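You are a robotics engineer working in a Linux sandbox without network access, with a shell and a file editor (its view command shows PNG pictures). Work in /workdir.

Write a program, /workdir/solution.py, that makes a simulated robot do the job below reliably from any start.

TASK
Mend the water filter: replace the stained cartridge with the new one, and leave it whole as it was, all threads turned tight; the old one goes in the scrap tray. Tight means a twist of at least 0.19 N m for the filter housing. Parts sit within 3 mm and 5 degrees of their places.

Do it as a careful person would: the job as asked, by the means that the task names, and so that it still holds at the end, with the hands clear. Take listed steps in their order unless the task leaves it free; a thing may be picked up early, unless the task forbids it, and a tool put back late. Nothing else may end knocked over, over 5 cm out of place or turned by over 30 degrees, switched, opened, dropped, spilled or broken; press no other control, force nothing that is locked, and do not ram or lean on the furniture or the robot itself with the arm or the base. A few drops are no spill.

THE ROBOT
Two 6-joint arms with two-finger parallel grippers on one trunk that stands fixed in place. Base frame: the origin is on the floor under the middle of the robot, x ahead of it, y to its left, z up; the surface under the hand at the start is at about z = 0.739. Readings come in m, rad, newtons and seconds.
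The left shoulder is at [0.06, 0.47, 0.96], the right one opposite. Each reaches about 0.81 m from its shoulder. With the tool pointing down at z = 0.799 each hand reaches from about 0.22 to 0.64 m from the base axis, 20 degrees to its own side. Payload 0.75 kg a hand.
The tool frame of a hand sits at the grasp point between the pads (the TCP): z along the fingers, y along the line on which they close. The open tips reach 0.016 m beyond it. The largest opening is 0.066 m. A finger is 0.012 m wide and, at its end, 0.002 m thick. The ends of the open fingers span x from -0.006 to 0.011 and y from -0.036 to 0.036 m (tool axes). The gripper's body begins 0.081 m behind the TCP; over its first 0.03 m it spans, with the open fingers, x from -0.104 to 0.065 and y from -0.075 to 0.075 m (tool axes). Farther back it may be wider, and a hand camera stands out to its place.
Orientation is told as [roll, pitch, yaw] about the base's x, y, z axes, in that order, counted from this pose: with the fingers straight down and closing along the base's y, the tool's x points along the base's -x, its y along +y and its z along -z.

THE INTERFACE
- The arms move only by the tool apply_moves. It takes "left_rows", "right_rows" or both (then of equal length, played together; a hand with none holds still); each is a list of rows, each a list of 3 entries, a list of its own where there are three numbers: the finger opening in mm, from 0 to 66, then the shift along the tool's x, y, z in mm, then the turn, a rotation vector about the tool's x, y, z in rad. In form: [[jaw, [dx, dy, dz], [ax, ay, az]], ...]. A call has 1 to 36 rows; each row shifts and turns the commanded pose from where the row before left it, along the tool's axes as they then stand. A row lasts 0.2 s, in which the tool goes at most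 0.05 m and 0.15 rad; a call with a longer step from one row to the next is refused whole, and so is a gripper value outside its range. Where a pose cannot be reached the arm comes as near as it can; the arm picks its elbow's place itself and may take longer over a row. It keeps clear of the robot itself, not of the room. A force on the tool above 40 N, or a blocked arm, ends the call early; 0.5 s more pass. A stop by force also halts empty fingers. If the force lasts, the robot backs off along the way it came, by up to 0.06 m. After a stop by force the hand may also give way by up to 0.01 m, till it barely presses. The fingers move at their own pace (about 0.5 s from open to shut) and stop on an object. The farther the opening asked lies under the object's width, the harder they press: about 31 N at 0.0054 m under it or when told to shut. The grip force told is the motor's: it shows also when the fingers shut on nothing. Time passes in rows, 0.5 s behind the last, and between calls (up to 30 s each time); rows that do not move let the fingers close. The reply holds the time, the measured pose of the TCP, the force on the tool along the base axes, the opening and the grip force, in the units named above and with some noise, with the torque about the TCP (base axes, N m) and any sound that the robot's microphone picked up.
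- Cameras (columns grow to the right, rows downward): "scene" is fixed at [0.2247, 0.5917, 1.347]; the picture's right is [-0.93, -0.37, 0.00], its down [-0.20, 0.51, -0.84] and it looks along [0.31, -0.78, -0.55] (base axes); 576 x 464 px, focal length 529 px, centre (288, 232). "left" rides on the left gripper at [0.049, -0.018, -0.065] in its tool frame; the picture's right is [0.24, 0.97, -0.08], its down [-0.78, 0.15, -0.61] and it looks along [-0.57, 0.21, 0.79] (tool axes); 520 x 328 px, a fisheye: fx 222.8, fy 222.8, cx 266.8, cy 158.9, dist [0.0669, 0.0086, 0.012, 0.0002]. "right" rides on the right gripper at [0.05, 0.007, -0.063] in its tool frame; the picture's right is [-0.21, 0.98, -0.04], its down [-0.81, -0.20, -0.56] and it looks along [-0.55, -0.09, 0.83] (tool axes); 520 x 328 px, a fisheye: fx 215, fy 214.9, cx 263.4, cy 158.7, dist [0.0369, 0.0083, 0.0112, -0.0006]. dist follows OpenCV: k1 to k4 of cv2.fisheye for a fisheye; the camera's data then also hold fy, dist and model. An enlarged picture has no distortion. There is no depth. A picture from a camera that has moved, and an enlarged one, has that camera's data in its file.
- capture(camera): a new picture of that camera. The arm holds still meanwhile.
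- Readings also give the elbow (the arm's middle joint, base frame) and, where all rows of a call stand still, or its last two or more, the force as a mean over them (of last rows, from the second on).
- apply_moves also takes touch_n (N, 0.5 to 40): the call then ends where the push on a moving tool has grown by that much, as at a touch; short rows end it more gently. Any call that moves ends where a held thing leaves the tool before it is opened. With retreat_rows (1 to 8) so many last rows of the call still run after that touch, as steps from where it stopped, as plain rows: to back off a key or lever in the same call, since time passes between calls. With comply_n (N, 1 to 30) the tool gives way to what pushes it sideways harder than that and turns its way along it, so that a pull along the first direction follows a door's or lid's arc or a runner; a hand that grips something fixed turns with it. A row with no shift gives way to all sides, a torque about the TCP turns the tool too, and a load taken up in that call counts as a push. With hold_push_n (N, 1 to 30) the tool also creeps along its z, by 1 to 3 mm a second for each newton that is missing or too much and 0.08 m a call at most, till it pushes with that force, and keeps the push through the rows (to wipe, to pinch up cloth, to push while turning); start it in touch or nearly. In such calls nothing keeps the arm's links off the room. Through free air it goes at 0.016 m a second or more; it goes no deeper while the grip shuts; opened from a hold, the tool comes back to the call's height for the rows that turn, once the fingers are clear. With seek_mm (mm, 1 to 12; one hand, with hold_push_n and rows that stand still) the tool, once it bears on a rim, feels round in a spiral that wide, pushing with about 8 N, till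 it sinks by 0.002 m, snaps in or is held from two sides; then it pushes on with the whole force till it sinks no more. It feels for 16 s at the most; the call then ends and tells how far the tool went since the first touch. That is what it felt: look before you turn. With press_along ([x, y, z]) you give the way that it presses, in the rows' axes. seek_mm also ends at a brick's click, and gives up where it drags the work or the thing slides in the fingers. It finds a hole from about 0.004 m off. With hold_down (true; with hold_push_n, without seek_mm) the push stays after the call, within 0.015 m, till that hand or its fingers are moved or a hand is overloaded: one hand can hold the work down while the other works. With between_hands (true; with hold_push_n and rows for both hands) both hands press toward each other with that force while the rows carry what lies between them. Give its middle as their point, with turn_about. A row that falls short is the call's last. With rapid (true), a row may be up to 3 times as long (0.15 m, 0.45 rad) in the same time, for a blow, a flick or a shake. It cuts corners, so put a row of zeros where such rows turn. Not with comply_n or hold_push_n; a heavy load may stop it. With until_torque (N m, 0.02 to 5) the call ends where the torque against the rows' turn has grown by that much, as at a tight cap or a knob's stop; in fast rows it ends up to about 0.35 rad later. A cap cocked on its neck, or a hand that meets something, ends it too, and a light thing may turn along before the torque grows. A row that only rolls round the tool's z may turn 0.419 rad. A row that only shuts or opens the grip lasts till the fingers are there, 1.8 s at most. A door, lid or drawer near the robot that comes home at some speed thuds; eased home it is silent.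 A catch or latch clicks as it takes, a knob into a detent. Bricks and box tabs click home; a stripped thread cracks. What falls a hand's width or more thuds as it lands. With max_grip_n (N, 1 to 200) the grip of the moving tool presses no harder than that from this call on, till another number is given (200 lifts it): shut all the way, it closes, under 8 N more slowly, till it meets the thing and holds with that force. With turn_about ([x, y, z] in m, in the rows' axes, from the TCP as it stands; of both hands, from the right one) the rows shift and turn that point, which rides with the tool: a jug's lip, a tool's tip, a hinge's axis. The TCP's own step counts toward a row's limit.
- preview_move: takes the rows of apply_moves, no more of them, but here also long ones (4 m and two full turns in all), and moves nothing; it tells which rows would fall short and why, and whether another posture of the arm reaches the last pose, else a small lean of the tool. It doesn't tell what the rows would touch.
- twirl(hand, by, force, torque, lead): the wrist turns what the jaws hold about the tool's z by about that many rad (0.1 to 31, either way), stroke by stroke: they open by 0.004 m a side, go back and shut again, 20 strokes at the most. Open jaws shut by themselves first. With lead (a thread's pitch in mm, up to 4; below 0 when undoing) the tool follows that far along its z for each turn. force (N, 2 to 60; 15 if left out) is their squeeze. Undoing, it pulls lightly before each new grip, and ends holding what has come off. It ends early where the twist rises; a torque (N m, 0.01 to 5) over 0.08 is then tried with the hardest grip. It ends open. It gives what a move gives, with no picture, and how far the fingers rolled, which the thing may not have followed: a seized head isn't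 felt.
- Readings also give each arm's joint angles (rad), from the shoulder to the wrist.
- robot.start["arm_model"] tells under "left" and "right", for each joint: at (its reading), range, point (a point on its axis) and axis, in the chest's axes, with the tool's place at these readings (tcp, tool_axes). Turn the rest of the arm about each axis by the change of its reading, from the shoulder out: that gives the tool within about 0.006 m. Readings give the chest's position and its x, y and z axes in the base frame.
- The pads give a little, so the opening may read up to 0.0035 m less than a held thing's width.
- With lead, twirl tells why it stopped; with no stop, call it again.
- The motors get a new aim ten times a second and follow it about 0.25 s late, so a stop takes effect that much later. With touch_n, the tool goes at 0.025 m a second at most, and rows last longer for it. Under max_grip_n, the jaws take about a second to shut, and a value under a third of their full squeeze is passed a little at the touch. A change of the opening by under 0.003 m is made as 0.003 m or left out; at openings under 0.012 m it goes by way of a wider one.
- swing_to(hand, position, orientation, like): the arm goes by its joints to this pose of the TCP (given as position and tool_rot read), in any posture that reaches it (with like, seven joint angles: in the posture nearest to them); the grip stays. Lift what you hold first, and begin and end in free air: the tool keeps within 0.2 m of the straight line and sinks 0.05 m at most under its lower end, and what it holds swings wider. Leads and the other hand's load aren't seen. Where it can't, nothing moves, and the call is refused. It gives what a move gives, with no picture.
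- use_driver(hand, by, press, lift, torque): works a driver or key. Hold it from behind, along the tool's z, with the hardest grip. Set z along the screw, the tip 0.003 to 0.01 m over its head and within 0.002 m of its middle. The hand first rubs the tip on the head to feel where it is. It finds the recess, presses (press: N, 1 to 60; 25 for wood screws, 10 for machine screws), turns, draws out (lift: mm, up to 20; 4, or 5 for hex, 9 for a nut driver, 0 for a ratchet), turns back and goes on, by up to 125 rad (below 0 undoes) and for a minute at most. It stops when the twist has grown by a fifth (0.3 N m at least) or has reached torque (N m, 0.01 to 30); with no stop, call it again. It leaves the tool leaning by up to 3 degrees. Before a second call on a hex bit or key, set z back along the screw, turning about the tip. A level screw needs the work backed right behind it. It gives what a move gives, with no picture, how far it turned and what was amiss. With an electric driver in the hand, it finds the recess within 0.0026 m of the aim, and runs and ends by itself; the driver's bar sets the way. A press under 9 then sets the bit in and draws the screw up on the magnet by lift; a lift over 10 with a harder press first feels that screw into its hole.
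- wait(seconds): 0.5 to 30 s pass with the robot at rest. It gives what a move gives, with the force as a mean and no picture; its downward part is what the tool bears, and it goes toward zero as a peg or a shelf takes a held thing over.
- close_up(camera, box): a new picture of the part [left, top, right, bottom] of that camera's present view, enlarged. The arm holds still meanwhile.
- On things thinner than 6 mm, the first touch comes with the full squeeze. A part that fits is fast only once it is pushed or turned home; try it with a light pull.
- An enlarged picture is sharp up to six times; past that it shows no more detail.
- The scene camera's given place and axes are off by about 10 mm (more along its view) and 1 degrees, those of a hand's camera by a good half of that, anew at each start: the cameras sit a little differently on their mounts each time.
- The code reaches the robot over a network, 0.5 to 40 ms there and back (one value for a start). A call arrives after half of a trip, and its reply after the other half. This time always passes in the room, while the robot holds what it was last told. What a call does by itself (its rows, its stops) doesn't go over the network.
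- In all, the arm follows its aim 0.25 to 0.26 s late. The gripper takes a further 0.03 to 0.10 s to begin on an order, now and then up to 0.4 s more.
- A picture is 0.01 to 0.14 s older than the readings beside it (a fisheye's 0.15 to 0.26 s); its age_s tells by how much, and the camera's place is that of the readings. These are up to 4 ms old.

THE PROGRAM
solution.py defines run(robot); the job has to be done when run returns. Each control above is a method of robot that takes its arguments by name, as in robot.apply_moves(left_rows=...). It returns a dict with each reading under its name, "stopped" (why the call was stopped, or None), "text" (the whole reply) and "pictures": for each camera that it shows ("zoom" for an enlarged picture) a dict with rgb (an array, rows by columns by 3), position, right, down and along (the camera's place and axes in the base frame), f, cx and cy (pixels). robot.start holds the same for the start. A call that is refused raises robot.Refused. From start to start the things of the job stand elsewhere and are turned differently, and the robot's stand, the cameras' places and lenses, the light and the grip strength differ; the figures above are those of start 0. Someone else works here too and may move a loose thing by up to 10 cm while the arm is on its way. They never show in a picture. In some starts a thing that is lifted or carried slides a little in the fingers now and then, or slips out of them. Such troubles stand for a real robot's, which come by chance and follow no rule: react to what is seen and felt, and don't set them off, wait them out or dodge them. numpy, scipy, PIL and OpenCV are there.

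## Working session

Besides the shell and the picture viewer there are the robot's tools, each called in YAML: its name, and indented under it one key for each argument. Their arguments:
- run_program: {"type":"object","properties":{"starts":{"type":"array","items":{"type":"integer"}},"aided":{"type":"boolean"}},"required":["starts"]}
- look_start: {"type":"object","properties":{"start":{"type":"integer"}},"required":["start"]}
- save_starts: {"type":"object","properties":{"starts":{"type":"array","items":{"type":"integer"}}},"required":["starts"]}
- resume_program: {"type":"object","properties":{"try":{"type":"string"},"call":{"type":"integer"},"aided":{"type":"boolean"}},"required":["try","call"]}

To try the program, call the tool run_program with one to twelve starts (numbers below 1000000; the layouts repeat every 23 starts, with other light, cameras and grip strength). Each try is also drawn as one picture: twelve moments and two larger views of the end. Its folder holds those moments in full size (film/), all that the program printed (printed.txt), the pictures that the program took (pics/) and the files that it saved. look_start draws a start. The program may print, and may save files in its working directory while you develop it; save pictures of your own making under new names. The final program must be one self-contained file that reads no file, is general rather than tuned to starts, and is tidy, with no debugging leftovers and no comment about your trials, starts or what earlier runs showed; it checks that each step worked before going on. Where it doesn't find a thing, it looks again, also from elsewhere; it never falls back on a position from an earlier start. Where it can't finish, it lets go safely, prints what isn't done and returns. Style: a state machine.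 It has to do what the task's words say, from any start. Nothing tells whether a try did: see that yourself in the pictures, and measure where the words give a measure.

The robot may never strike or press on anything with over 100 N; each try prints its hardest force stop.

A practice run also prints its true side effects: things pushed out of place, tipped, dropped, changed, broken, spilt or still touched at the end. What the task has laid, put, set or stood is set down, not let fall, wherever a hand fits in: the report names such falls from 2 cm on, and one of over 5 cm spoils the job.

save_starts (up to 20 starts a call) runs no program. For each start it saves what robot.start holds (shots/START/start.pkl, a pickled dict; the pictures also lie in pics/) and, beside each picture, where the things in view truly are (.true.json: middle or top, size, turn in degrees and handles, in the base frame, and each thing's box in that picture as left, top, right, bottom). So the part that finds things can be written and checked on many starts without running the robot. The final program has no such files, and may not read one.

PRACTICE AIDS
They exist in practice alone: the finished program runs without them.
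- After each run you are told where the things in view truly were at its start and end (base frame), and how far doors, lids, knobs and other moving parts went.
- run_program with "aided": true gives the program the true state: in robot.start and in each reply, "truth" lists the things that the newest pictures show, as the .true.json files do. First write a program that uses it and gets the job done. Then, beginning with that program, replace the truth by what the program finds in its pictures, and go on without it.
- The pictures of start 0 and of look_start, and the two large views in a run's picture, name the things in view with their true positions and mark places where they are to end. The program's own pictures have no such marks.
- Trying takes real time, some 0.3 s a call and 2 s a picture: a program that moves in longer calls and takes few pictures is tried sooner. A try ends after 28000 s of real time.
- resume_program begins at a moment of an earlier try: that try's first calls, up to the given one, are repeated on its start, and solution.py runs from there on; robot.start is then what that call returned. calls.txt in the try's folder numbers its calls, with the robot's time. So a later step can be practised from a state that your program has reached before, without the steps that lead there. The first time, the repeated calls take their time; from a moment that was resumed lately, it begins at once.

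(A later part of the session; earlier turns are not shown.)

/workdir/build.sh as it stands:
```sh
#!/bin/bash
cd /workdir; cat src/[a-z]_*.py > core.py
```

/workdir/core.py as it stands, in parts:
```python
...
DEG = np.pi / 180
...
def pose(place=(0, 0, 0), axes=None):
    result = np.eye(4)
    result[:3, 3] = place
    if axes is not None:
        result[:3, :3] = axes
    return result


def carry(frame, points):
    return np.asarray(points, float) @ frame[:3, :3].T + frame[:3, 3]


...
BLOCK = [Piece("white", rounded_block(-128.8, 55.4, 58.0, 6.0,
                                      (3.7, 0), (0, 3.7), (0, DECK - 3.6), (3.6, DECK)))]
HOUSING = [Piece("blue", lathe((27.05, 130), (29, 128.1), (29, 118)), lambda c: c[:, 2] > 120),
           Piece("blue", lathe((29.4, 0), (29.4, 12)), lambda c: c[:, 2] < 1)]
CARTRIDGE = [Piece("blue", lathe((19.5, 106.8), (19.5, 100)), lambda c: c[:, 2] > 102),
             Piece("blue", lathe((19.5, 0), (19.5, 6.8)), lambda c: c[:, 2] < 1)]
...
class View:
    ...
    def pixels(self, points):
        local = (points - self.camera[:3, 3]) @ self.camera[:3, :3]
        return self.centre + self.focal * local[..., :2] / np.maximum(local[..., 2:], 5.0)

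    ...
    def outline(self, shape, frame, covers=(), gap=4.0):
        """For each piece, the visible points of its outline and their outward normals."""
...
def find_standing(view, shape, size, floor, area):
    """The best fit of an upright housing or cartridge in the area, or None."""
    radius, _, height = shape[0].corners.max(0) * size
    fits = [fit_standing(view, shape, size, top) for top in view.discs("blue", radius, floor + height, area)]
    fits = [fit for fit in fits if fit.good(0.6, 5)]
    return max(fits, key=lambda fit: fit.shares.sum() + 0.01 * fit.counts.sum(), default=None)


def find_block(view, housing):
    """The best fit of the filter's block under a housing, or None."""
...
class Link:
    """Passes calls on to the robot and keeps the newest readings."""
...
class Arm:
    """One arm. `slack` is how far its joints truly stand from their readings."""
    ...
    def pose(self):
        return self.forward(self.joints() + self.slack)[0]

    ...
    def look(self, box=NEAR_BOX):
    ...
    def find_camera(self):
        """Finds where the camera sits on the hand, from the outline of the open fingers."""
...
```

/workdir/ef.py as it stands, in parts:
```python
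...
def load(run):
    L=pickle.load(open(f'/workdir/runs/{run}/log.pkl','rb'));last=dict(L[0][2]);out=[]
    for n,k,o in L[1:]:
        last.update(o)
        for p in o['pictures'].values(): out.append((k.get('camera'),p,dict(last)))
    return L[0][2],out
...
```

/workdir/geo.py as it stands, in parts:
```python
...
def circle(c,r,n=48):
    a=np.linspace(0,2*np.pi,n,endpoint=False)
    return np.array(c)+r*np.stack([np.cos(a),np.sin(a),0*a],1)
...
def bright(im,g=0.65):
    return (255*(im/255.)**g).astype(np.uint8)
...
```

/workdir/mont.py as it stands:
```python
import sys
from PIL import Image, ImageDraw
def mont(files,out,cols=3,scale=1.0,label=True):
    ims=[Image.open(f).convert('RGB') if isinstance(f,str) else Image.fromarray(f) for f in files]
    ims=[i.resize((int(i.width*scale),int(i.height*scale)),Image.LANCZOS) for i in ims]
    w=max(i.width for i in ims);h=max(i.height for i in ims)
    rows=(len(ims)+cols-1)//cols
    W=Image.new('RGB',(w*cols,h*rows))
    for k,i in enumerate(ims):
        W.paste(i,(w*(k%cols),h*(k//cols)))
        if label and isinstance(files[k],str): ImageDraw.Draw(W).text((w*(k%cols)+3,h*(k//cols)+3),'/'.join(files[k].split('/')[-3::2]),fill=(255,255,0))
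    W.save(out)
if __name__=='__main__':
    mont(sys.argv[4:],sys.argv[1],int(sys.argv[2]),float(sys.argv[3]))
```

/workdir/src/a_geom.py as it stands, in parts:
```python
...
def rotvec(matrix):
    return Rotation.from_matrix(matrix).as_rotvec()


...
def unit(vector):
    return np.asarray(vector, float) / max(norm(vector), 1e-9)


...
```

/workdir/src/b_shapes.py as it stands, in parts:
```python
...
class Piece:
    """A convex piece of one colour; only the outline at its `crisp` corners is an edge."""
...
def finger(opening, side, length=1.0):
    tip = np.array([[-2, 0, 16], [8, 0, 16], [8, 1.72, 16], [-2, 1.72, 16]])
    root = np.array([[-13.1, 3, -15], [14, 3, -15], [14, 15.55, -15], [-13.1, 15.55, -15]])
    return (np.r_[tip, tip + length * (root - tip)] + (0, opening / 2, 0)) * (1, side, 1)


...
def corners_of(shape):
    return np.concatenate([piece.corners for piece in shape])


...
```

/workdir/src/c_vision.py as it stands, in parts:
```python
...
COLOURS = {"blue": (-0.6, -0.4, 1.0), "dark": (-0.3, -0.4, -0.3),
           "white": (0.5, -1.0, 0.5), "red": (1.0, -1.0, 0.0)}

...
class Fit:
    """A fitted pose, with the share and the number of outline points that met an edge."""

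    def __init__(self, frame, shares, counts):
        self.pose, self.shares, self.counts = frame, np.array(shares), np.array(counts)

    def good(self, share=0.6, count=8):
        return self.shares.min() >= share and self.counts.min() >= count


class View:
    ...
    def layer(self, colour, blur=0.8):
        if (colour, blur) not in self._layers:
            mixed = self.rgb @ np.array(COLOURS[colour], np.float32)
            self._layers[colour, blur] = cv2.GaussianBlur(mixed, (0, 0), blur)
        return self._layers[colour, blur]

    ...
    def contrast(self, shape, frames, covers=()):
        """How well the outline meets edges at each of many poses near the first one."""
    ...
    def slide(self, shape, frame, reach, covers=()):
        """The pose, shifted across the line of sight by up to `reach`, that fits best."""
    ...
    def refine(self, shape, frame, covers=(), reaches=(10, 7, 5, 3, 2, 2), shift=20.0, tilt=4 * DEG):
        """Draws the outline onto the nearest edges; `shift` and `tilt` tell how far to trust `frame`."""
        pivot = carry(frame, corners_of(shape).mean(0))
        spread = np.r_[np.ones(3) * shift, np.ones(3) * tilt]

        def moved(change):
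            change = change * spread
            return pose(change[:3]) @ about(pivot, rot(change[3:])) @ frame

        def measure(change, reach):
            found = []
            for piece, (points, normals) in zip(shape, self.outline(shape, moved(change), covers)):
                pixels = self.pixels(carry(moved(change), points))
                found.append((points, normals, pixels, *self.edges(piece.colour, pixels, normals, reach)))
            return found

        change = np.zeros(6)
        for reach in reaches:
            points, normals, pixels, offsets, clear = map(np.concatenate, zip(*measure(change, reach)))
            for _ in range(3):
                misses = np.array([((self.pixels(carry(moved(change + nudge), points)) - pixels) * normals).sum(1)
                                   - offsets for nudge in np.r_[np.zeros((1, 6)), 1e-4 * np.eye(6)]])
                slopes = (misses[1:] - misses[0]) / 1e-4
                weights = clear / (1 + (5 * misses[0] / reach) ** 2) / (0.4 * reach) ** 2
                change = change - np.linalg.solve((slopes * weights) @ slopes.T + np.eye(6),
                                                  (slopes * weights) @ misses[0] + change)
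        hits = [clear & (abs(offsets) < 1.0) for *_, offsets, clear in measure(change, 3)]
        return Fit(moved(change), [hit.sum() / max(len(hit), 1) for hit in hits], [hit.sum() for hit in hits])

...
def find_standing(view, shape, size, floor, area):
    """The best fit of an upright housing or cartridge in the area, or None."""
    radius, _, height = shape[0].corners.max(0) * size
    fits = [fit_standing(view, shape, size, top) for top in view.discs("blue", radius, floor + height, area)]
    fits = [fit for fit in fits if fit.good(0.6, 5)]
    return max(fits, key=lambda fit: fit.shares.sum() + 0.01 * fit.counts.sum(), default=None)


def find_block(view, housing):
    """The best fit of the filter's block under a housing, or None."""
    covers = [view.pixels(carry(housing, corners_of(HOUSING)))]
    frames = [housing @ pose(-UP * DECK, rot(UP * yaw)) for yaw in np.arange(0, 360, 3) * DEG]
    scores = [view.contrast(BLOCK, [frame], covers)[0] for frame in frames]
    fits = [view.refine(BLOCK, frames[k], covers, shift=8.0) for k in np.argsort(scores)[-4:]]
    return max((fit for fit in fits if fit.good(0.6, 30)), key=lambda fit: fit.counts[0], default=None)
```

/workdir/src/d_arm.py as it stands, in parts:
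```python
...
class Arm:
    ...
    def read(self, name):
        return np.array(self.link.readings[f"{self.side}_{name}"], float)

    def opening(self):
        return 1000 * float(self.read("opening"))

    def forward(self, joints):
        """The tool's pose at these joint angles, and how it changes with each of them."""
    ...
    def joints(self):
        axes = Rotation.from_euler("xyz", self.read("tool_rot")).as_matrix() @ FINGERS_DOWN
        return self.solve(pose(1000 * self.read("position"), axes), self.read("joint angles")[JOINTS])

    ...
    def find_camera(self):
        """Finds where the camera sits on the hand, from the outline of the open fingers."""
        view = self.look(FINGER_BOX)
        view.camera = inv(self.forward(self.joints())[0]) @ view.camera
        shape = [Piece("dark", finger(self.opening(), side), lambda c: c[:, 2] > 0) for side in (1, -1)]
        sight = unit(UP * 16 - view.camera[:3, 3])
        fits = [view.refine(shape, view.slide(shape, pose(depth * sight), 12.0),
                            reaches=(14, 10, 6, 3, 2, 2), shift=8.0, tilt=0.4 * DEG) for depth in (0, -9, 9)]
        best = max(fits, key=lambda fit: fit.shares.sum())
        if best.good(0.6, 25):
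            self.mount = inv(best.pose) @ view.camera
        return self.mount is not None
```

run_program:
  starts: [23,24,25,26,27,28,29,30,31,32,33,34]
  aided: true

```text
start 23: the program ran to its end; ended at 4 s after 7 calls; force stops 0; side effects: none; picture: runs/006_start23/film.png
truly, at the start (base frame, m): new cartridge middle [0.537, -0.31, 0.793], turned -6.0 degrees; filter housing middle [0.458, -0.142, 0.838], turned -104.0 degrees; stained cartridge middle [0.458, -0.142, 0.826], turned -104.0 degrees; scrap top [0.566, 0.132, 0.743], turned -92.0 degrees; water filter middle [0.481, -0.087, 0.835], turned -104.0 degrees; scrap tray middle [0.566, 0.132, 0.757], turned -92.0 degrees
truly, at the end (base frame, m): new cartridge middle [0.537, -0.31, 0.793], turned -6.0 degrees; centring cap middle [0.458, -0.142, 0.882], turned -104.0 degrees; filter housing middle [0.458, -0.142, 0.838], turned -104.0 degrees; stained cartridge middle [0.458, -0.142, 0.826], turned -104.0 degrees; scrap top [0.566, 0.132, 0.743], turned -92.0 degrees; water filter middle [0.481, -0.087, 0.835], turned -104.0 degrees; top nut middle [0.442, 0.422, 0.749], turned -125.0 degrees; scrap tray middle [0.566, 0.132, 0.757], turned -92.0 degrees; thrust collar middle [0.505, 0.472, 0.745], turned -133.0 degrees; crank grip middle [0.603, 0.41, 0.757], turned -73.0 degrees
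False True

start 24: the program ran to its end; ended at 4 s after 7 calls; force stops 0; side effects: none; picture: runs/006_start24/film.png
truly, at the start (base frame, m): new cartridge middle [0.459, -0.201, 0.796], turned -101.0 degrees; filter housing middle [0.463, -0.073, 0.842], turned -92.0 degrees; stained cartridge middle [0.463, -0.073, 0.83], turned -92.0 degrees; scrap top [0.447, 0.217, 0.746], turned -90.0 degrees; water filter middle [0.474, -0.012, 0.839], turned -92.0 degrees; scrap tray middle [0.447, 0.217, 0.76], turned -90.0 degrees; sample bag middle [0.568, -0.51, 0.827]
truly, at the end (base frame, m): new cartridge middle [0.459, -0.201, 0.796], turned -101.0 degrees; centring cap middle [0.463, -0.073, 0.889], turned -92.0 degrees; filter housing middle [0.463, -0.073, 0.842], turned -92.0 degrees; stained cartridge middle [0.463, -0.073, 0.83], turned -92.0 degrees; scrap top [0.447, 0.217, 0.746], turned -90.0 degrees; scrap tray middle [0.447, 0.217, 0.76], turned -90.0 degrees; water filter middle [0.474, -0.012, 0.839], turned -92.0 degrees; top nut middle [0.439, 0.468, 0.751], turned -78.0 degrees
True True

start 25: the program ran to its end; ended at 4 s after 7 calls; force stops 0; side effects: none; picture: runs/006_start25/film.png
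truly, at the start (base frame, m): new cartridge middle [0.56, -0.259, 0.79], turned -85.0 degrees; filter housing middle [0.45, -0.116, 0.835], turned -67.0 degrees; stained cartridge middle [0.45, -0.116, 0.823], turned -67.0 degrees; scrap top [0.432, 0.159, 0.741], turned -95.0 degrees; scrap tray middle [0.432, 0.159, 0.755], turned -95.0 degrees; water filter middle [0.434, -0.058, 0.832], turned -67.0 degrees; top nut middle [0.378, 0.392, 0.746], turned -107.0 degrees
truly, at the end (base frame, m): new cartridge middle [0.56, -0.259, 0.79], turned -85.0 degrees; centring cap middle [0.45, -0.116, 0.88], turned -67.0 degrees; filter housing middle [0.45, -0.116, 0.835], turned -67.0 degrees; stained cartridge middle [0.45, -0.116, 0.823], turned -67.0 degrees; scrap top [0.432, 0.159, 0.741], turned -95.0 degrees; scrap tray middle [0.432, 0.159, 0.755], turned -95.0 degrees; top nut middle [0.378, 0.392, 0.746], turned -107.0 degrees; water filter middle [0.434, -0.058, 0.832], turned -67.0 degrees; crank grip middle [0.428, 0.457, 0.756], turned -120.0 degrees; thrust collar middle [0.354, 0.514, 0.742], turned -145.0 degrees; crank middle [0.552, 0.449, 0.752], turned -89.0 degrees
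True True

start 26: the program ran to its end; ended at 4 s after 7 calls; force stops 0; side effects: none; picture: runs/006_start26/film.png
truly, at the start (base frame, m): new cartridge middle [0.281, -0.221, 0.786], turned -78.0 degrees; centring cap middle [0.371, -0.132, 0.876], turned -92.0 degrees; filter housing middle [0.371, -0.132, 0.831], turned -92.0 degrees; stained cartridge middle [0.371, -0.132, 0.819], turned -92.0 degrees; scrap top [0.489, 0.16, 0.737], turned -81.0 degrees; water filter middle [0.381, -0.073, 0.828], turned -92.0 degrees; scrap tray middle [0.489, 0.16, 0.751], turned -81.0 degrees; leaflet middle [0.613, -0.211, 0.858], turned -88.0 degrees; top nut middle [0.456, 0.4, 0.741], turned -82.0 degrees
truly, at the end (base frame, m): new cartridge middle [0.281, -0.221, 0.786], turned -78.0 degrees; centring cap middle [0.371, -0.132, 0.876], turned -92.0 degrees; filter housing middle [0.371, -0.132, 0.831], turned -92.0 degrees; stained cartridge middle [0.371, -0.132, 0.819], turned -92.0 degrees; scrap top [0.489, 0.16, 0.737], turned -81.0 degrees; scrap tray middle [0.489, 0.16, 0.751], turned -81.0 degrees; water filter middle [0.381, -0.073, 0.828], turned -92.0 degrees; top nut middle [0.456, 0.4, 0.741], turned -82.0 degrees; leaflet middle [0.613, -0.211, 0.858], turned -88.0 degrees; thrust collar middle [0.378, 0.448, 0.738], turned -84.0 degrees; crank grip middle [0.5, 0.492, 0.752], turned -98.0 degrees
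True True

start 27: the program ran to its end; ended at 4 s after 7 calls; force stops 0; side effects: none; picture: runs/006_start27/film.png
truly, at the start (base frame, m): new cartridge middle [0.551, -0.317, 0.797], turned -87.0 degrees; filter housing middle [0.43, -0.136, 0.847], turned -104.0 degrees; stained cartridge middle [0.43, -0.136, 0.833], turned -104.0 degrees; scrap top [0.546, 0.155, 0.742], turned -92.0 degrees; water filter middle [0.455, -0.074, 0.843], turned -104.0 degrees; scrap tray middle [0.546, 0.155, 0.756], turned -92.0 degrees
truly, at the end (base frame, m): new cartridge middle [0.551, -0.317, 0.797], turned -87.0 degrees; centring cap middle [0.43, -0.136, 0.897], turned -104.0 degrees; filter housing middle [0.43, -0.136, 0.847], turned -104.0 degrees; stained cartridge middle [0.43, -0.136, 0.833], turned -104.0 degrees; scrap top [0.546, 0.155, 0.742], turned -92.0 degrees; water filter middle [0.455, -0.074, 0.843], turned -104.0 degrees; scrap tray middle [0.546, 0.155, 0.756], turned -92.0 degrees; thrust collar middle [0.475, 0.477, 0.743], turned -125.0 degrees; top nut middle [0.539, 0.444, 0.747], turned -51.0 degrees
True True

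start 28: the program ran to its end; ended at 4 s after 7 calls; force stops 0; side effects: none; picture: runs/006_start28/film.png
truly, at the start (base frame, m): new cartridge middle [0.459, -0.221, 0.79], turned 56.0 degrees; filter housing middle [0.382, -0.095, 0.839], turned -102.0 degrees; stained cartridge middle [0.382, -0.095, 0.826], turned -102.0 degrees; scrap top [0.443, 0.188, 0.735], turned -79.0 degrees; scrap tray middle [0.443, 0.188, 0.748], turned -79.0 degrees; water filter middle [0.405, -0.033, 0.835], turned -102.0 degrees; leaflet middle [0.666, 0.066, 0.866], turned -93.0 degrees
truly, at the end (base frame, m): new cartridge middle [0.459, -0.221, 0.79], turned 56.0 degrees; centring cap middle [0.382, -0.095, 0.888], turned -102.0 degrees; filter housing middle [0.382, -0.095, 0.839], turned -102.0 degrees; stained cartridge middle [0.382, -0.095, 0.826], turned -102.0 degrees; scrap top [0.443, 0.188, 0.735], turned -79.0 degrees; scrap tray middle [0.443, 0.188, 0.748], turned -79.0 degrees; water filter middle [0.405, -0.033, 0.835], turned -102.0 degrees; top nut middle [0.324, 0.479, 0.741], turned -67.0 degrees; leaflet middle [0.666, 0.066, 0.866], turned -93.0 degrees; crank middle [0.5, 0.487, 0.745], turned -81.0 degrees; thrust collar middle [0.321, 0.538, 0.737], turned -76.0 degrees
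True True

start 29: the program ran to its end; ended at 3 s after 7 calls; force stops 0; side effects: none; picture: runs/006_start29/film.png
truly, at the start (base frame, m): new cartridge middle [0.42, -0.335, 0.789], turned -47.0 degrees; filter housing middle [0.458, -0.097, 0.834], turned -90.0 degrees; stained cartridge middle [0.458, -0.097, 0.822], turned -90.0 degrees; scrap top [0.62, 0.22, 0.74], turned -95.0 degrees; water filter middle [0.466, -0.038, 0.831], turned -90.0 degrees; scrap tray middle [0.62, 0.22, 0.753], turned -95.0 degrees
truly, at the end (base frame, m): new cartridge middle [0.42, -0.335, 0.789], turned -47.0 degrees; centring cap middle [0.458, -0.097, 0.879], turned -90.0 degrees; filter housing middle [0.458, -0.097, 0.834], turned -90.0 degrees; stained cartridge middle [0.458, -0.097, 0.822], turned -90.0 degrees; scrap top [0.62, 0.22, 0.74], turned -95.0 degrees; water filter middle [0.466, -0.038, 0.831], turned -90.0 degrees; scrap tray middle [0.62, 0.22, 0.753], turned -95.0 degrees; crank grip middle [0.526, 0.47, 0.755], turned -114.0 degrees
True True

start 30: the program ran to its end; ended at 3 s after 7 calls; force stops 0; side effects: none; picture: runs/006_start30/film.png
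truly, at the start (base frame, m): new cartridge middle [0.457, -0.209, 0.792], turned 117.0 degrees; filter housing middle [0.414, -0.119, 0.836], turned -86.0 degrees; stained cartridge middle [0.414, -0.119, 0.824], turned -86.0 degrees; scrap top [0.497, 0.196, 0.744], turned -82.0 degrees; scrap tray middle [0.497, 0.196, 0.758], turned -82.0 degrees; water filter middle [0.417, -0.06, 0.833], turned -86.0 degrees; top nut middle [0.438, 0.416, 0.749], turned -59.0 degrees; leaflet middle [0.717, 0.037, 0.882], turned -83.0 degrees; caddy shelf middle [0.406, -0.603, 0.757], turned -115.0 degrees
truly, at the end (base frame, m): new cartridge middle [0.457, -0.209, 0.792], turned 117.0 degrees; centring cap middle [0.414, -0.119, 0.88], turned -86.0 degrees; filter housing middle [0.414, -0.119, 0.836], turned -86.0 degrees; stained cartridge middle [0.414, -0.119, 0.824], turned -86.0 degrees; scrap top [0.497, 0.196, 0.744], turned -82.0 degrees; scrap tray middle [0.497, 0.196, 0.758], turned -82.0 degrees; water filter middle [0.417, -0.06, 0.833], turned -86.0 degrees; top nut middle [0.438, 0.416, 0.749], turned -59.0 degrees; thrust collar middle [0.413, 0.509, 0.745], turned -60.0 degrees; crank grip middle [0.489, 0.497, 0.758], turned -96.0 degrees
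True True

start 31: the program ran to its end; ended at 4 s after 7 calls; force stops 0; side effects: none; picture: runs/006_start31/film.png
truly, at the start (base frame, m): new cartridge middle [0.425, -0.164, 0.782], turned -61.0 degrees; filter housing middle [0.426, -0.069, 0.825], turned -107.0 degrees; stained cartridge middle [0.426, -0.069, 0.814], turned -107.0 degrees; scrap top [0.539, 0.22, 0.734], turned -95.0 degrees; water filter middle [0.451, -0.017, 0.822], turned -107.0 degrees
truly, at the end (base frame, m): new cartridge middle [0.425, -0.164, 0.782], turned -61.0 degrees; centring cap middle [0.426, -0.069, 0.869], turned -107.0 degrees; filter housing middle [0.426, -0.069, 0.825], turned -107.0 degrees; stained cartridge middle [0.426, -0.069, 0.814], turned -107.0 degrees; scrap top [0.539, 0.22, 0.734], turned -95.0 degrees; scrap tray middle [0.539, 0.22, 0.748], turned -95.0 degrees; water filter middle [0.451, -0.017, 0.822], turned -107.0 degrees; top nut middle [0.424, 0.493, 0.74], turned -91.0 degrees
True True

start 32: the program ran to its end; ended at 4 s after 7 calls; force stops 0; side effects: none; picture: runs/006_start32/film.png
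truly, at the start (base frame, m): new cartridge middle [0.44, -0.335, 0.794], turned 145.0 degrees; filter housing middle [0.447, -0.127, 0.839], turned -110.0 degrees; stained cartridge middle [0.447, -0.127, 0.827], turned -110.0 degrees; scrap top [0.628, 0.116, 0.744], turned -100.0 degrees; water filter middle [0.475, -0.074, 0.836], turned -110.0 degrees
truly, at the end (base frame, m): new cartridge middle [0.44, -0.335, 0.794], turned 145.0 degrees; centring cap middle [0.447, -0.127, 0.885], turned -110.0 degrees; filter housing middle [0.447, -0.127, 0.839], turned -110.0 degrees; stained cartridge middle [0.447, -0.127, 0.827], turned -110.0 degrees; scrap top [0.628, 0.116, 0.744], turned -100.0 degrees; water filter middle [0.475, -0.074, 0.836], turned -110.0 degrees; top nut middle [0.543, 0.373, 0.749], turned -124.0 degrees; thrust collar middle [0.48, 0.457, 0.745], turned -79.0 degrees; scrap tray middle [0.628, 0.116, 0.757], turned -100.0 degrees
True True

start 33: the program ran to its end; ended at 3 s after 7 calls; force stops 0; side effects: none; picture: runs/006_start33/film.png
truly, at the start (base frame, m): new cartridge middle [0.284, -0.213, 0.808], turned 32.0 degrees; filter housing middle [0.431, -0.064, 0.858], turned -99.0 degrees; stained cartridge middle [0.431, -0.064, 0.845], turned -99.0 degrees; scrap top [0.56, 0.241, 0.753], turned -102.0 degrees; water filter middle [0.45, -0.001, 0.854], turned -99.0 degrees; scrap tray middle [0.56, 0.241, 0.766], turned -102.0 degrees
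truly, at the end (base frame, m): new cartridge middle [0.284, -0.213, 0.808], turned 32.0 degrees; centring cap middle [0.431, -0.064, 0.907], turned -99.0 degrees; filter housing middle [0.431, -0.064, 0.858], turned -99.0 degrees; stained cartridge middle [0.431, -0.064, 0.845], turned -99.0 degrees; scrap top [0.56, 0.241, 0.753], turned -102.0 degrees; scrap tray middle [0.56, 0.241, 0.766], turned -102.0 degrees; water filter middle [0.45, -0.001, 0.854], turned -99.0 degrees; thrust collar middle [0.402, 0.515, 0.755], turned -44.0 degrees; top nut middle [0.46, 0.528, 0.759], turned -44.0 degrees
True True

start 34: the program ran to its end; ended at 4 s after 7 calls; force stops 0; side effects: none; picture: runs/006_start34/film.png
truly, at the start (base frame, m): new cartridge middle [0.482, -0.308, 0.79], turned 85.0 degrees; filter housing middle [0.434, -0.108, 0.836], turned -100.0 degrees; stained cartridge middle [0.434, -0.108, 0.824], turned -100.0 degrees; scrap top [0.529, 0.176, 0.74], turned -83.0 degrees; water filter middle [0.452, -0.049, 0.833], turned -100.0 degrees; scrap tray middle [0.529, 0.176, 0.753], turned -83.0 degrees
truly, at the end (base frame, m): new cartridge middle [0.482, -0.308, 0.79], turned 85.0 degrees; centring cap middle [0.434, -0.108, 0.882], turned -100.0 degrees; filter housing middle [0.434, -0.108, 0.836], turned -100.0 degrees; stained cartridge middle [0.434, -0.108, 0.824], turned -100.0 degrees; scrap top [0.529, 0.176, 0.74], turned -83.0 degrees; scrap tray middle [0.529, 0.176, 0.753], turned -83.0 degrees; water filter middle [0.452, -0.049, 0.833], turned -100.0 degrees; top nut middle [0.468, 0.424, 0.746], turned -122.0 degrees
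True True
```

```bash
cd /workdir; cat > off.py <<'E'
"""offline helpers: replay a logged picture into core.Arm"""
import pickle, numpy as np, cv2
from core import *
from geo import bright
from mont import mont
np.set_printoptions(precision=2,suppress=True,linewidth=170)
class Fake:
    Refused=KeyError
    def __init__(s,run):
        s.log=pickle.load(open(f'/workdir/runs/{run}/log.pkl','rb'));s.start=s.log[0][2];s.pics=[];last=dict(s.start);s.T={}
        for i,(n,k,o) in enumerate(s.log):
            last.update(o)
            for t in o.get('truth',[]): s.T[t['name']]=t
            if i and o['pictures']: s.pics.append((i,k.get('camera'),dict(last),dict(s.T)))
    def at(s,k): s.k=k; return s.pics[k][3]
    def close_up(s,**k): return s.pics[s.k][2]
def draw(view,items,sc=1,covers=()):
    im=cv2.resize(bright(view.rgb),None,fx=sc,fy=sc,interpolation=cv2.INTER_CUBIC)
    for shape,frame in items:
        for pts,n in view.outline(shape,frame,covers):
            for a in (view.pixels(carry(frame,pts))+.5)*sc-.5: cv2.circle(im,tuple(np.round(a).astype(int)),0 if sc<1.5 else 1,(255,255,0),-1)
    return im
E
cat > t1.py <<'E'
from off import *
import time
ims=[]
for s in range(23,35):
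    F=Fake(f'006_start{s}');link=Link(F);A=Arm(link,'right');L=Arm(link,'left')
    F.at(0);a=A.find_camera()
    if not a: ims.append(bright(A.look().rgb)); print(F.T['centring cap'])
    T=F.at(2);v=A.look();t0=time.time()
    h=find_standing(v,HOUSING,1.03,740+34,(200,700,-420,150));c=find_standing(v,CARTRIDGE,1.03,740,(180,700,-480,150))
    b=h and find_block(v,h.pose)
    print(s,a,[(f.pose[:3,3].round().tolist(),f.shares,f.counts) if f else None for f in (h,c,b)],round(time.time()-t0,1))
    ims.append(draw(v,[(sh,f.pose) for sh,f in ((HOUSING,h),(CARTRIDGE,c),(BLOCK,b)) if f]))
print(v.focal,v.centre)
mont([ims[i] for i in (0,1,4,5,9,11)],'/tmp/a.png',3,1)
E
python3 t1.py
```

```text
{'name': 'centring cap', 'centre': [0.458, -0.142, 0.882], 'size': [0.048, 0.048, 0.022], 'yaw': -104.0, 'tilt': 0, 'foot_top_z': [0.871, 0.894]}
23 False [([450.0, -121.0, 766.0], array([0.73, 1.  ]), array([16, 16])), ([541.0, -285.0, 738.0], array([1., 1.]), array([9, 6])), None] 0.5
24 True [([449.0, -58.0, 772.0], array([1., 1.]), array([23, 18])), ([437.0, -186.0, 738.0], array([1. , 0.8]), array([12,  8])), None] 0.6
25 True [([450.0, -113.0, 757.0], array([1., 1.]), array([19, 14])), ([555.0, -259.0, 727.0], array([1., 1.]), array([8, 6])), None] 0.5
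26 True [([377.0, -124.0, 755.0], array([1., 1.]), array([24, 15])), None, None] 0.5
27 True [([430.0, -147.0, 801.0], array([1.  , 0.94]), array([16, 16])), ([533.0, -319.0, 773.0], array([1., 1.]), array([9, 7])), None] 0.5
28 True [([386.0, -120.0, 778.0], array([1.  , 0.94]), array([25, 15])), ([452.0, -243.0, 756.0], array([1.  , 0.78]), array([11,  7])), ([388.0, -122.0, 743.0], array([0.64]), array([52]))] 0.5
29 True [([458.0, -96.0, 752.0], array([1., 1.]), array([16, 13])), ([410.0, -337.0, 725.0], array([1.  , 0.88]), array([10,  7])), ([456.0, -97.0, 720.0], array([0.72]), array([49]))] 0.5
30 True [([420.0, -112.0, 752.0], array([1.  , 0.93]), array([19, 14])), ([465.0, -208.0, 720.0], array([1.  , 0.88]), array([11,  7])), None] 0.5
31 True [([441.0, -50.0, 740.0], array([1.  , 0.93]), array([19, 14])), ([431.0, -153.0, 708.0], array([1.  , 0.78]), array([10,  7])), ([443.0, -49.0, 704.0], array([0.8]), array([51]))] 0.5
32 True [([435.0, -103.0, 767.0], array([1.  , 0.92]), array([17, 12])), ([426.0, -312.0, 727.0], array([1.  , 0.75]), array([9, 6])), ([434.0, -101.0, 734.0], array([0.63]), array([40]))] 0.5
33 True [([417.0, -72.0, 807.0], array([1.  , 0.94]), array([22, 16])), None, None] 0.5
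34 True [([461.0, -109.0, 771.0], array([1., 1.]), array([ 8, 11])), ([510.0, -307.0, 758.0], array([1.  , 0.83]), array([8, 5])), ([463.0, -111.0, 739.0], array([0.75]), array([43]))] 0.5
158.4 [179.7 339. ]
```

View /tmp/a.png

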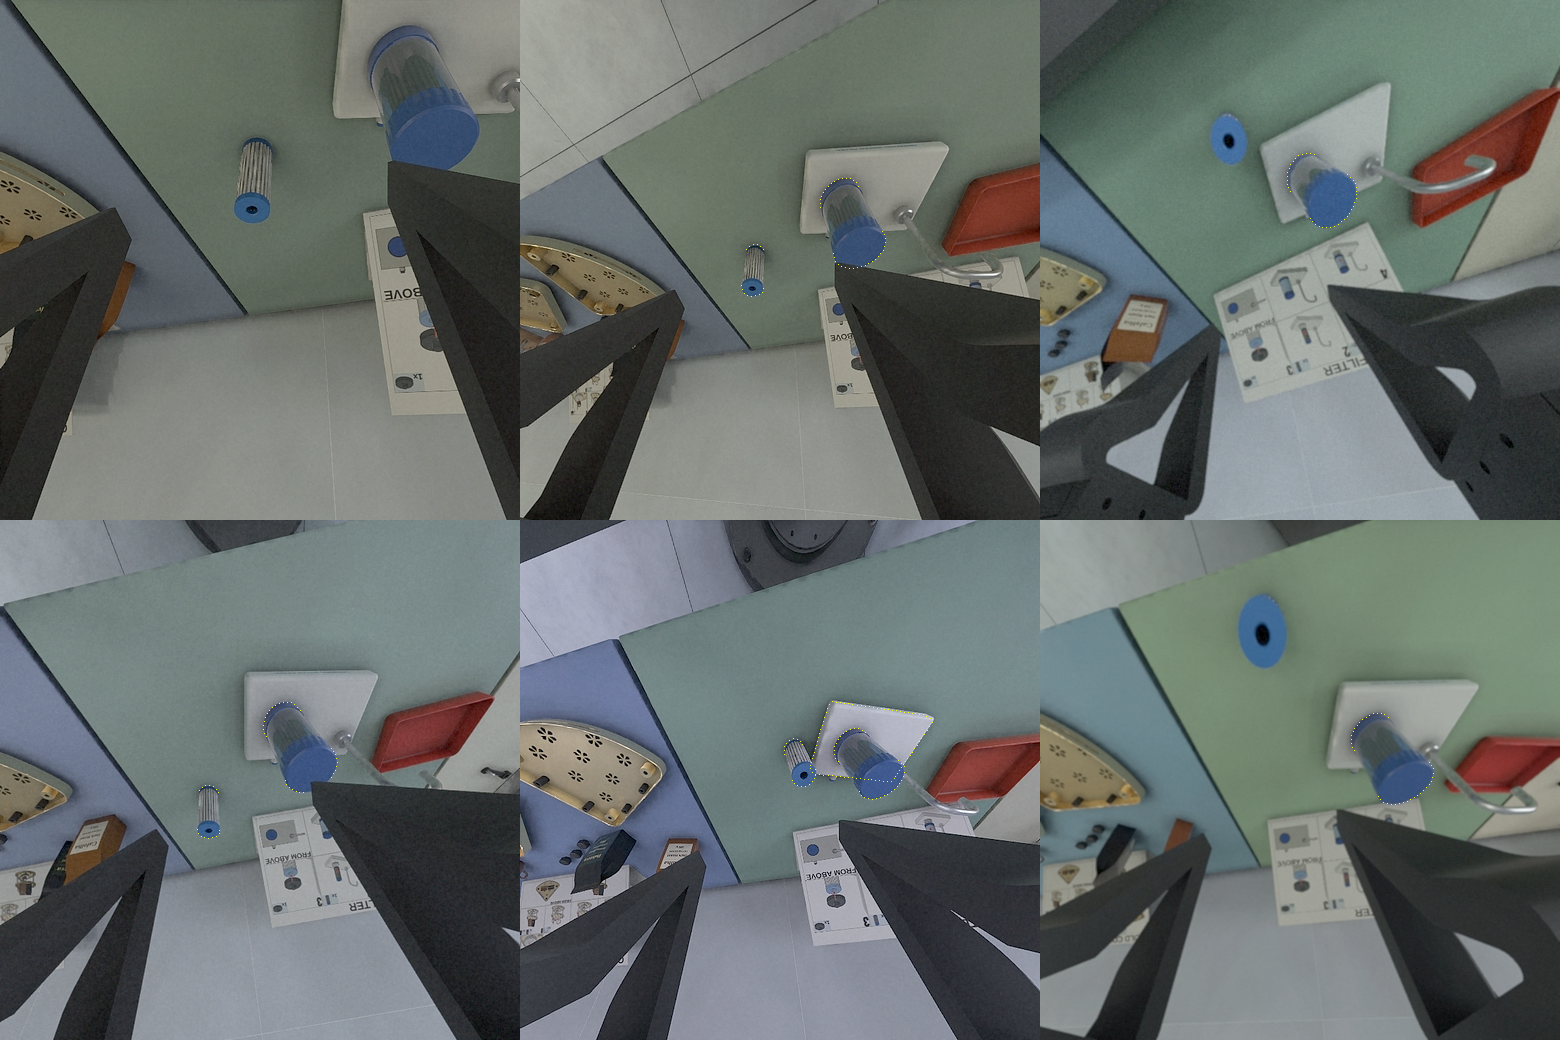

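```bash
cd /workdir; cat > t2.py <<'E'
from off import *
F=Fake('006_start23');link=Link(F);A=Arm(link,'right');F.at(0);view=A.look()
view.camera = inv(A.forward(A.joints())[0]) @ view.camera
shape = [Piece("dark", finger(A.opening(), side), lambda c: c[:, 2] > 0) for side in (1, -1)]
sight = unit(UP * 16 - view.camera[:3, 3])
for depth in (0,-9,9,-18,18):
    f=view.refine(shape, view.slide(shape, pose(depth * sight), 12.0),reaches=(14, 10, 6, 3, 2, 2), shift=8.0, tilt=0.4 * DEG); print(f.shares,f.counts,f.pose[:3,3],rotvec(f.pose[:3,:3])/DEG)
ims=[]
for s in (24,25,27,33):
    F=Fake(f'006_start{s}');link=Link(F);A=Arm(link,'right')
    F.at(0);a=A.find_camera();T=F.at(2);view=A.look()
    housing=find_standing(view,HOUSING,1.03,740+34,(200,700,-420,150)).pose
    covers = [view.pixels(carry(housing, corners_of(HOUSING)))]
    frames = [housing @ pose(-UP * DECK, rot(UP * yaw)) for yaw in np.arange(0, 360, 3) * DEG]
    scores = [view.contrast(BLOCK, [frame], covers)[0] for frame in frames]
    ks=np.argsort(scores)[-4:];print(ks*3-360,np.sort(scores)[-4:])
    fits = [view.refine(BLOCK, frames[k], covers, shift=8.0) for k in ks];print([(f.shares,f.counts) for f in fits])
    im=draw(view,[(BLOCK,fits[-1].pose)],2,covers);c=(view.pixels(carry(fits[-1].pose,[-30,0,20]))*2).astype(int);ims.append(im[c[1]-150:c[1]+150,c[0]-200:c[0]+200])
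    im=cv2.resize(np.clip(view.layer('white')*6+170,0,255).astype(np.uint8),None,fx=2,fy=2);ims.append(np.dstack([im]*3)[c[1]-150:c[1]+150,c[0]-200:c[0]+200])
mont(ims,'/tmp/a.png',4,1)
E
python3 t2.py
```

```text
[0.99 0.56] [74 41] [-1.3   0.37  3.86] [-0.06 -0.15  0.27]
[0.76 0.72] [65 57] [ 2.78  2.58 -9.12] [0.34 0.11 0.75]
[0.99 0.56] [74 41] [-1.3   0.37  3.87] [-0.05 -0.15  0.27]
[0.48 0.74] [49 57] [  5.32  -1.99 -19.82] [0.18 0.15 0.01]
[0.83 0.31] [55 20] [-5.01  1.96 14.51] [-0.23 -0.48  1.31]
[-87 -96 -90 -93] [3.19 3.61 3.95 4.07]
[(array([0.38]), array([38])), (array([0.38]), array([38])), (array([0.38]), array([38])), (array([0.38]), array([38]))]
[-72 -63 -69 -66] [4.23 4.45 5.24 5.66]
[(array([0.57]), array([51])), (array([0.58]), array([52])), (array([0.57]), array([51])), (array([0.58]), array([52]))]
[-102 -111 -105 -108] [2.7  3.14 3.16 3.45]
[(array([0.33]), array([28])), (array([0.35]), array([28])), (array([0.34]), array([28])), (array([0.33]), array([27]))]
[-105  -96 -102  -99] [4.64 5.17 5.4  5.94]
[(array([0.44]), array([38])), (array([0.45]), array([39])), (array([0.45]), array([39])), (array([0.45]), array([39]))]
```

View /tmp/a.png

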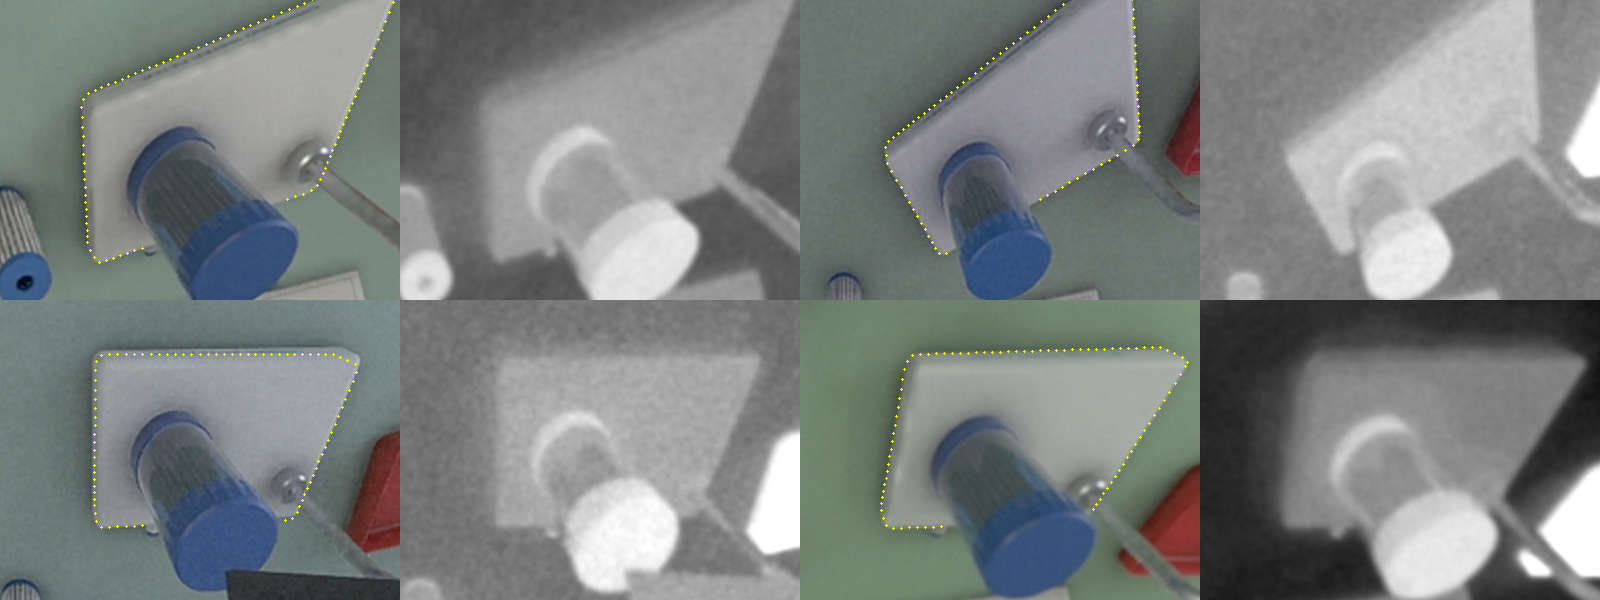

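```bash
cd /workdir; python3 - <<'E'
s=open('src/c_vision.py').read()
s=s.replace('"white": (0.5, -1.0, 0.5)','"white": (0.9, -0.6, 0.4)')
s=s.replace('''        return self.shares.min() >= share and self.counts.min() >= count
''','''        """Whether the first piece, and each other one that is in plain sight, fits."""
        judged = self.counts >= count
        return bool(judged[0] and self.shares[judged].min() >= share)

    def support(self):
        return self.shares @ self.counts
''')
s=s.replace('"""A fitted pose, with the share and the number of outline points that met an edge."""','"""A fitted pose; for each piece, its visible outline points and the share of them on an edge."""')
s=s.replace("[hit.sum() for hit in hits])","[len(hit) for hit in hits])")
s=s.replace("key=lambda fit: fit.shares.sum() + 0.01 * fit.counts.sum()","key=lambda fit: fit.support() / (fit.counts.sum() + 4)")
s=s.replace("key=lambda fit: fit.counts[0], default","key=Fit.support, default")
open('src/c_vision.py','w').write(s)
s=open('src/d_arm.py').read()
s=s.replace("reaches=(14, 10, 6, 3, 2, 2), shift=8.0, tilt=0.4 * DEG) for depth in (0, -9, 9)]","reaches=(6, 4, 3, 2, 2), shift=8.0, tilt=0.3 * DEG) for depth in range(-16, 17, 4)]")
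s=s.replace("best.good(0.6, 25)","best.good(0.8, 25)")
open('src/d_arm.py','w').write(s)
E
./build.sh; python3 t1.py | sed 's/array//g'
```

```text
23 True [([453.0, -120.0, 764.0], ([1., 1.]), ([13, 16])), ([540.0, -284.0, 737.0], ([1.  , 0.86]), ([9, 7])), ([454.0, -119.0, 728.0], ([0.97]), ([90]))] 0.6
24 True [([449.0, -58.0, 772.0], ([1., 1.]), ([23, 18])), ([437.0, -186.0, 738.0], ([1. , 0.8]), ([12, 10])), ([448.0, -55.0, 738.0], ([0.85]), ([101]))] 0.5
25 True [([450.0, -113.0, 757.0], ([1., 1.]), ([19, 14])), ([556.0, -258.0, 727.0], ([1., 1.]), ([8, 6])), ([450.0, -112.0, 722.0], ([0.94]), ([88]))] 0.5
26 True [([378.0, -124.0, 755.0], ([1., 1.]), ([24, 15])), ([290.0, -233.0, 728.0], ([1., 0.]), ([20,  3])), ([379.0, -123.0, 722.0], ([0.99]), ([93]))] 0.5
27 True [([430.0, -147.0, 801.0], ([1.  , 0.94]), ([16, 17])), ([534.0, -319.0, 773.0], ([1., 1.]), ([9, 7])), ([432.0, -146.0, 766.0], ([0.93]), ([83]))] 0.5
28 True [([387.0, -120.0, 779.0], ([1.  , 0.94]), ([25, 16])), ([453.0, -243.0, 756.0], ([1.  , 0.78]), ([11,  9])), ([388.0, -120.0, 744.0], ([0.96]), ([83]))] 0.5
29 True [([459.0, -96.0, 752.0], ([1., 1.]), ([15, 13])), ([411.0, -338.0, 725.0], ([1.  , 0.86]), ([10,  7])), ([458.0, -95.0, 718.0], ([0.96]), ([67]))] 0.5
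30 True [([420.0, -112.0, 752.0], ([1.  , 0.93]), ([19, 15])), ([465.0, -207.0, 720.0], ([1.  , 0.88]), ([11,  8])), ([420.0, -112.0, 717.0], ([0.83]), ([82]))] 0.5
31 True [([441.0, -50.0, 740.0], ([1.  , 0.93]), ([19, 15])), ([431.0, -153.0, 708.0], ([1.  , 0.78]), ([10,  9])), ([441.0, -48.0, 705.0], ([0.88]), ([65]))] 0.5
32 True [([435.0, -103.0, 767.0], ([1.  , 0.92]), ([17, 13])), ([426.0, -312.0, 727.0], ([1.  , 0.75]), ([9, 8])), ([436.0, -100.0, 732.0], ([0.95]), ([63]))] 0.5
33 True [([418.0, -72.0, 807.0], ([1.  , 0.94]), ([22, 17])), ([277.0, -211.0, 782.0], ([1., 0.]), ([35,  0])), ([417.0, -71.0, 772.0], ([0.87]), ([85]))] 0.5
34 True [([461.0, -109.0, 772.0], ([1., 1.]), ([ 7, 11])), ([510.0, -307.0, 758.0], ([1.  , 0.83]), ([8, 6])), ([465.0, -109.0, 737.0], ([0.84]), ([57]))] 0.5
158.4 [179.7 339. ]
```

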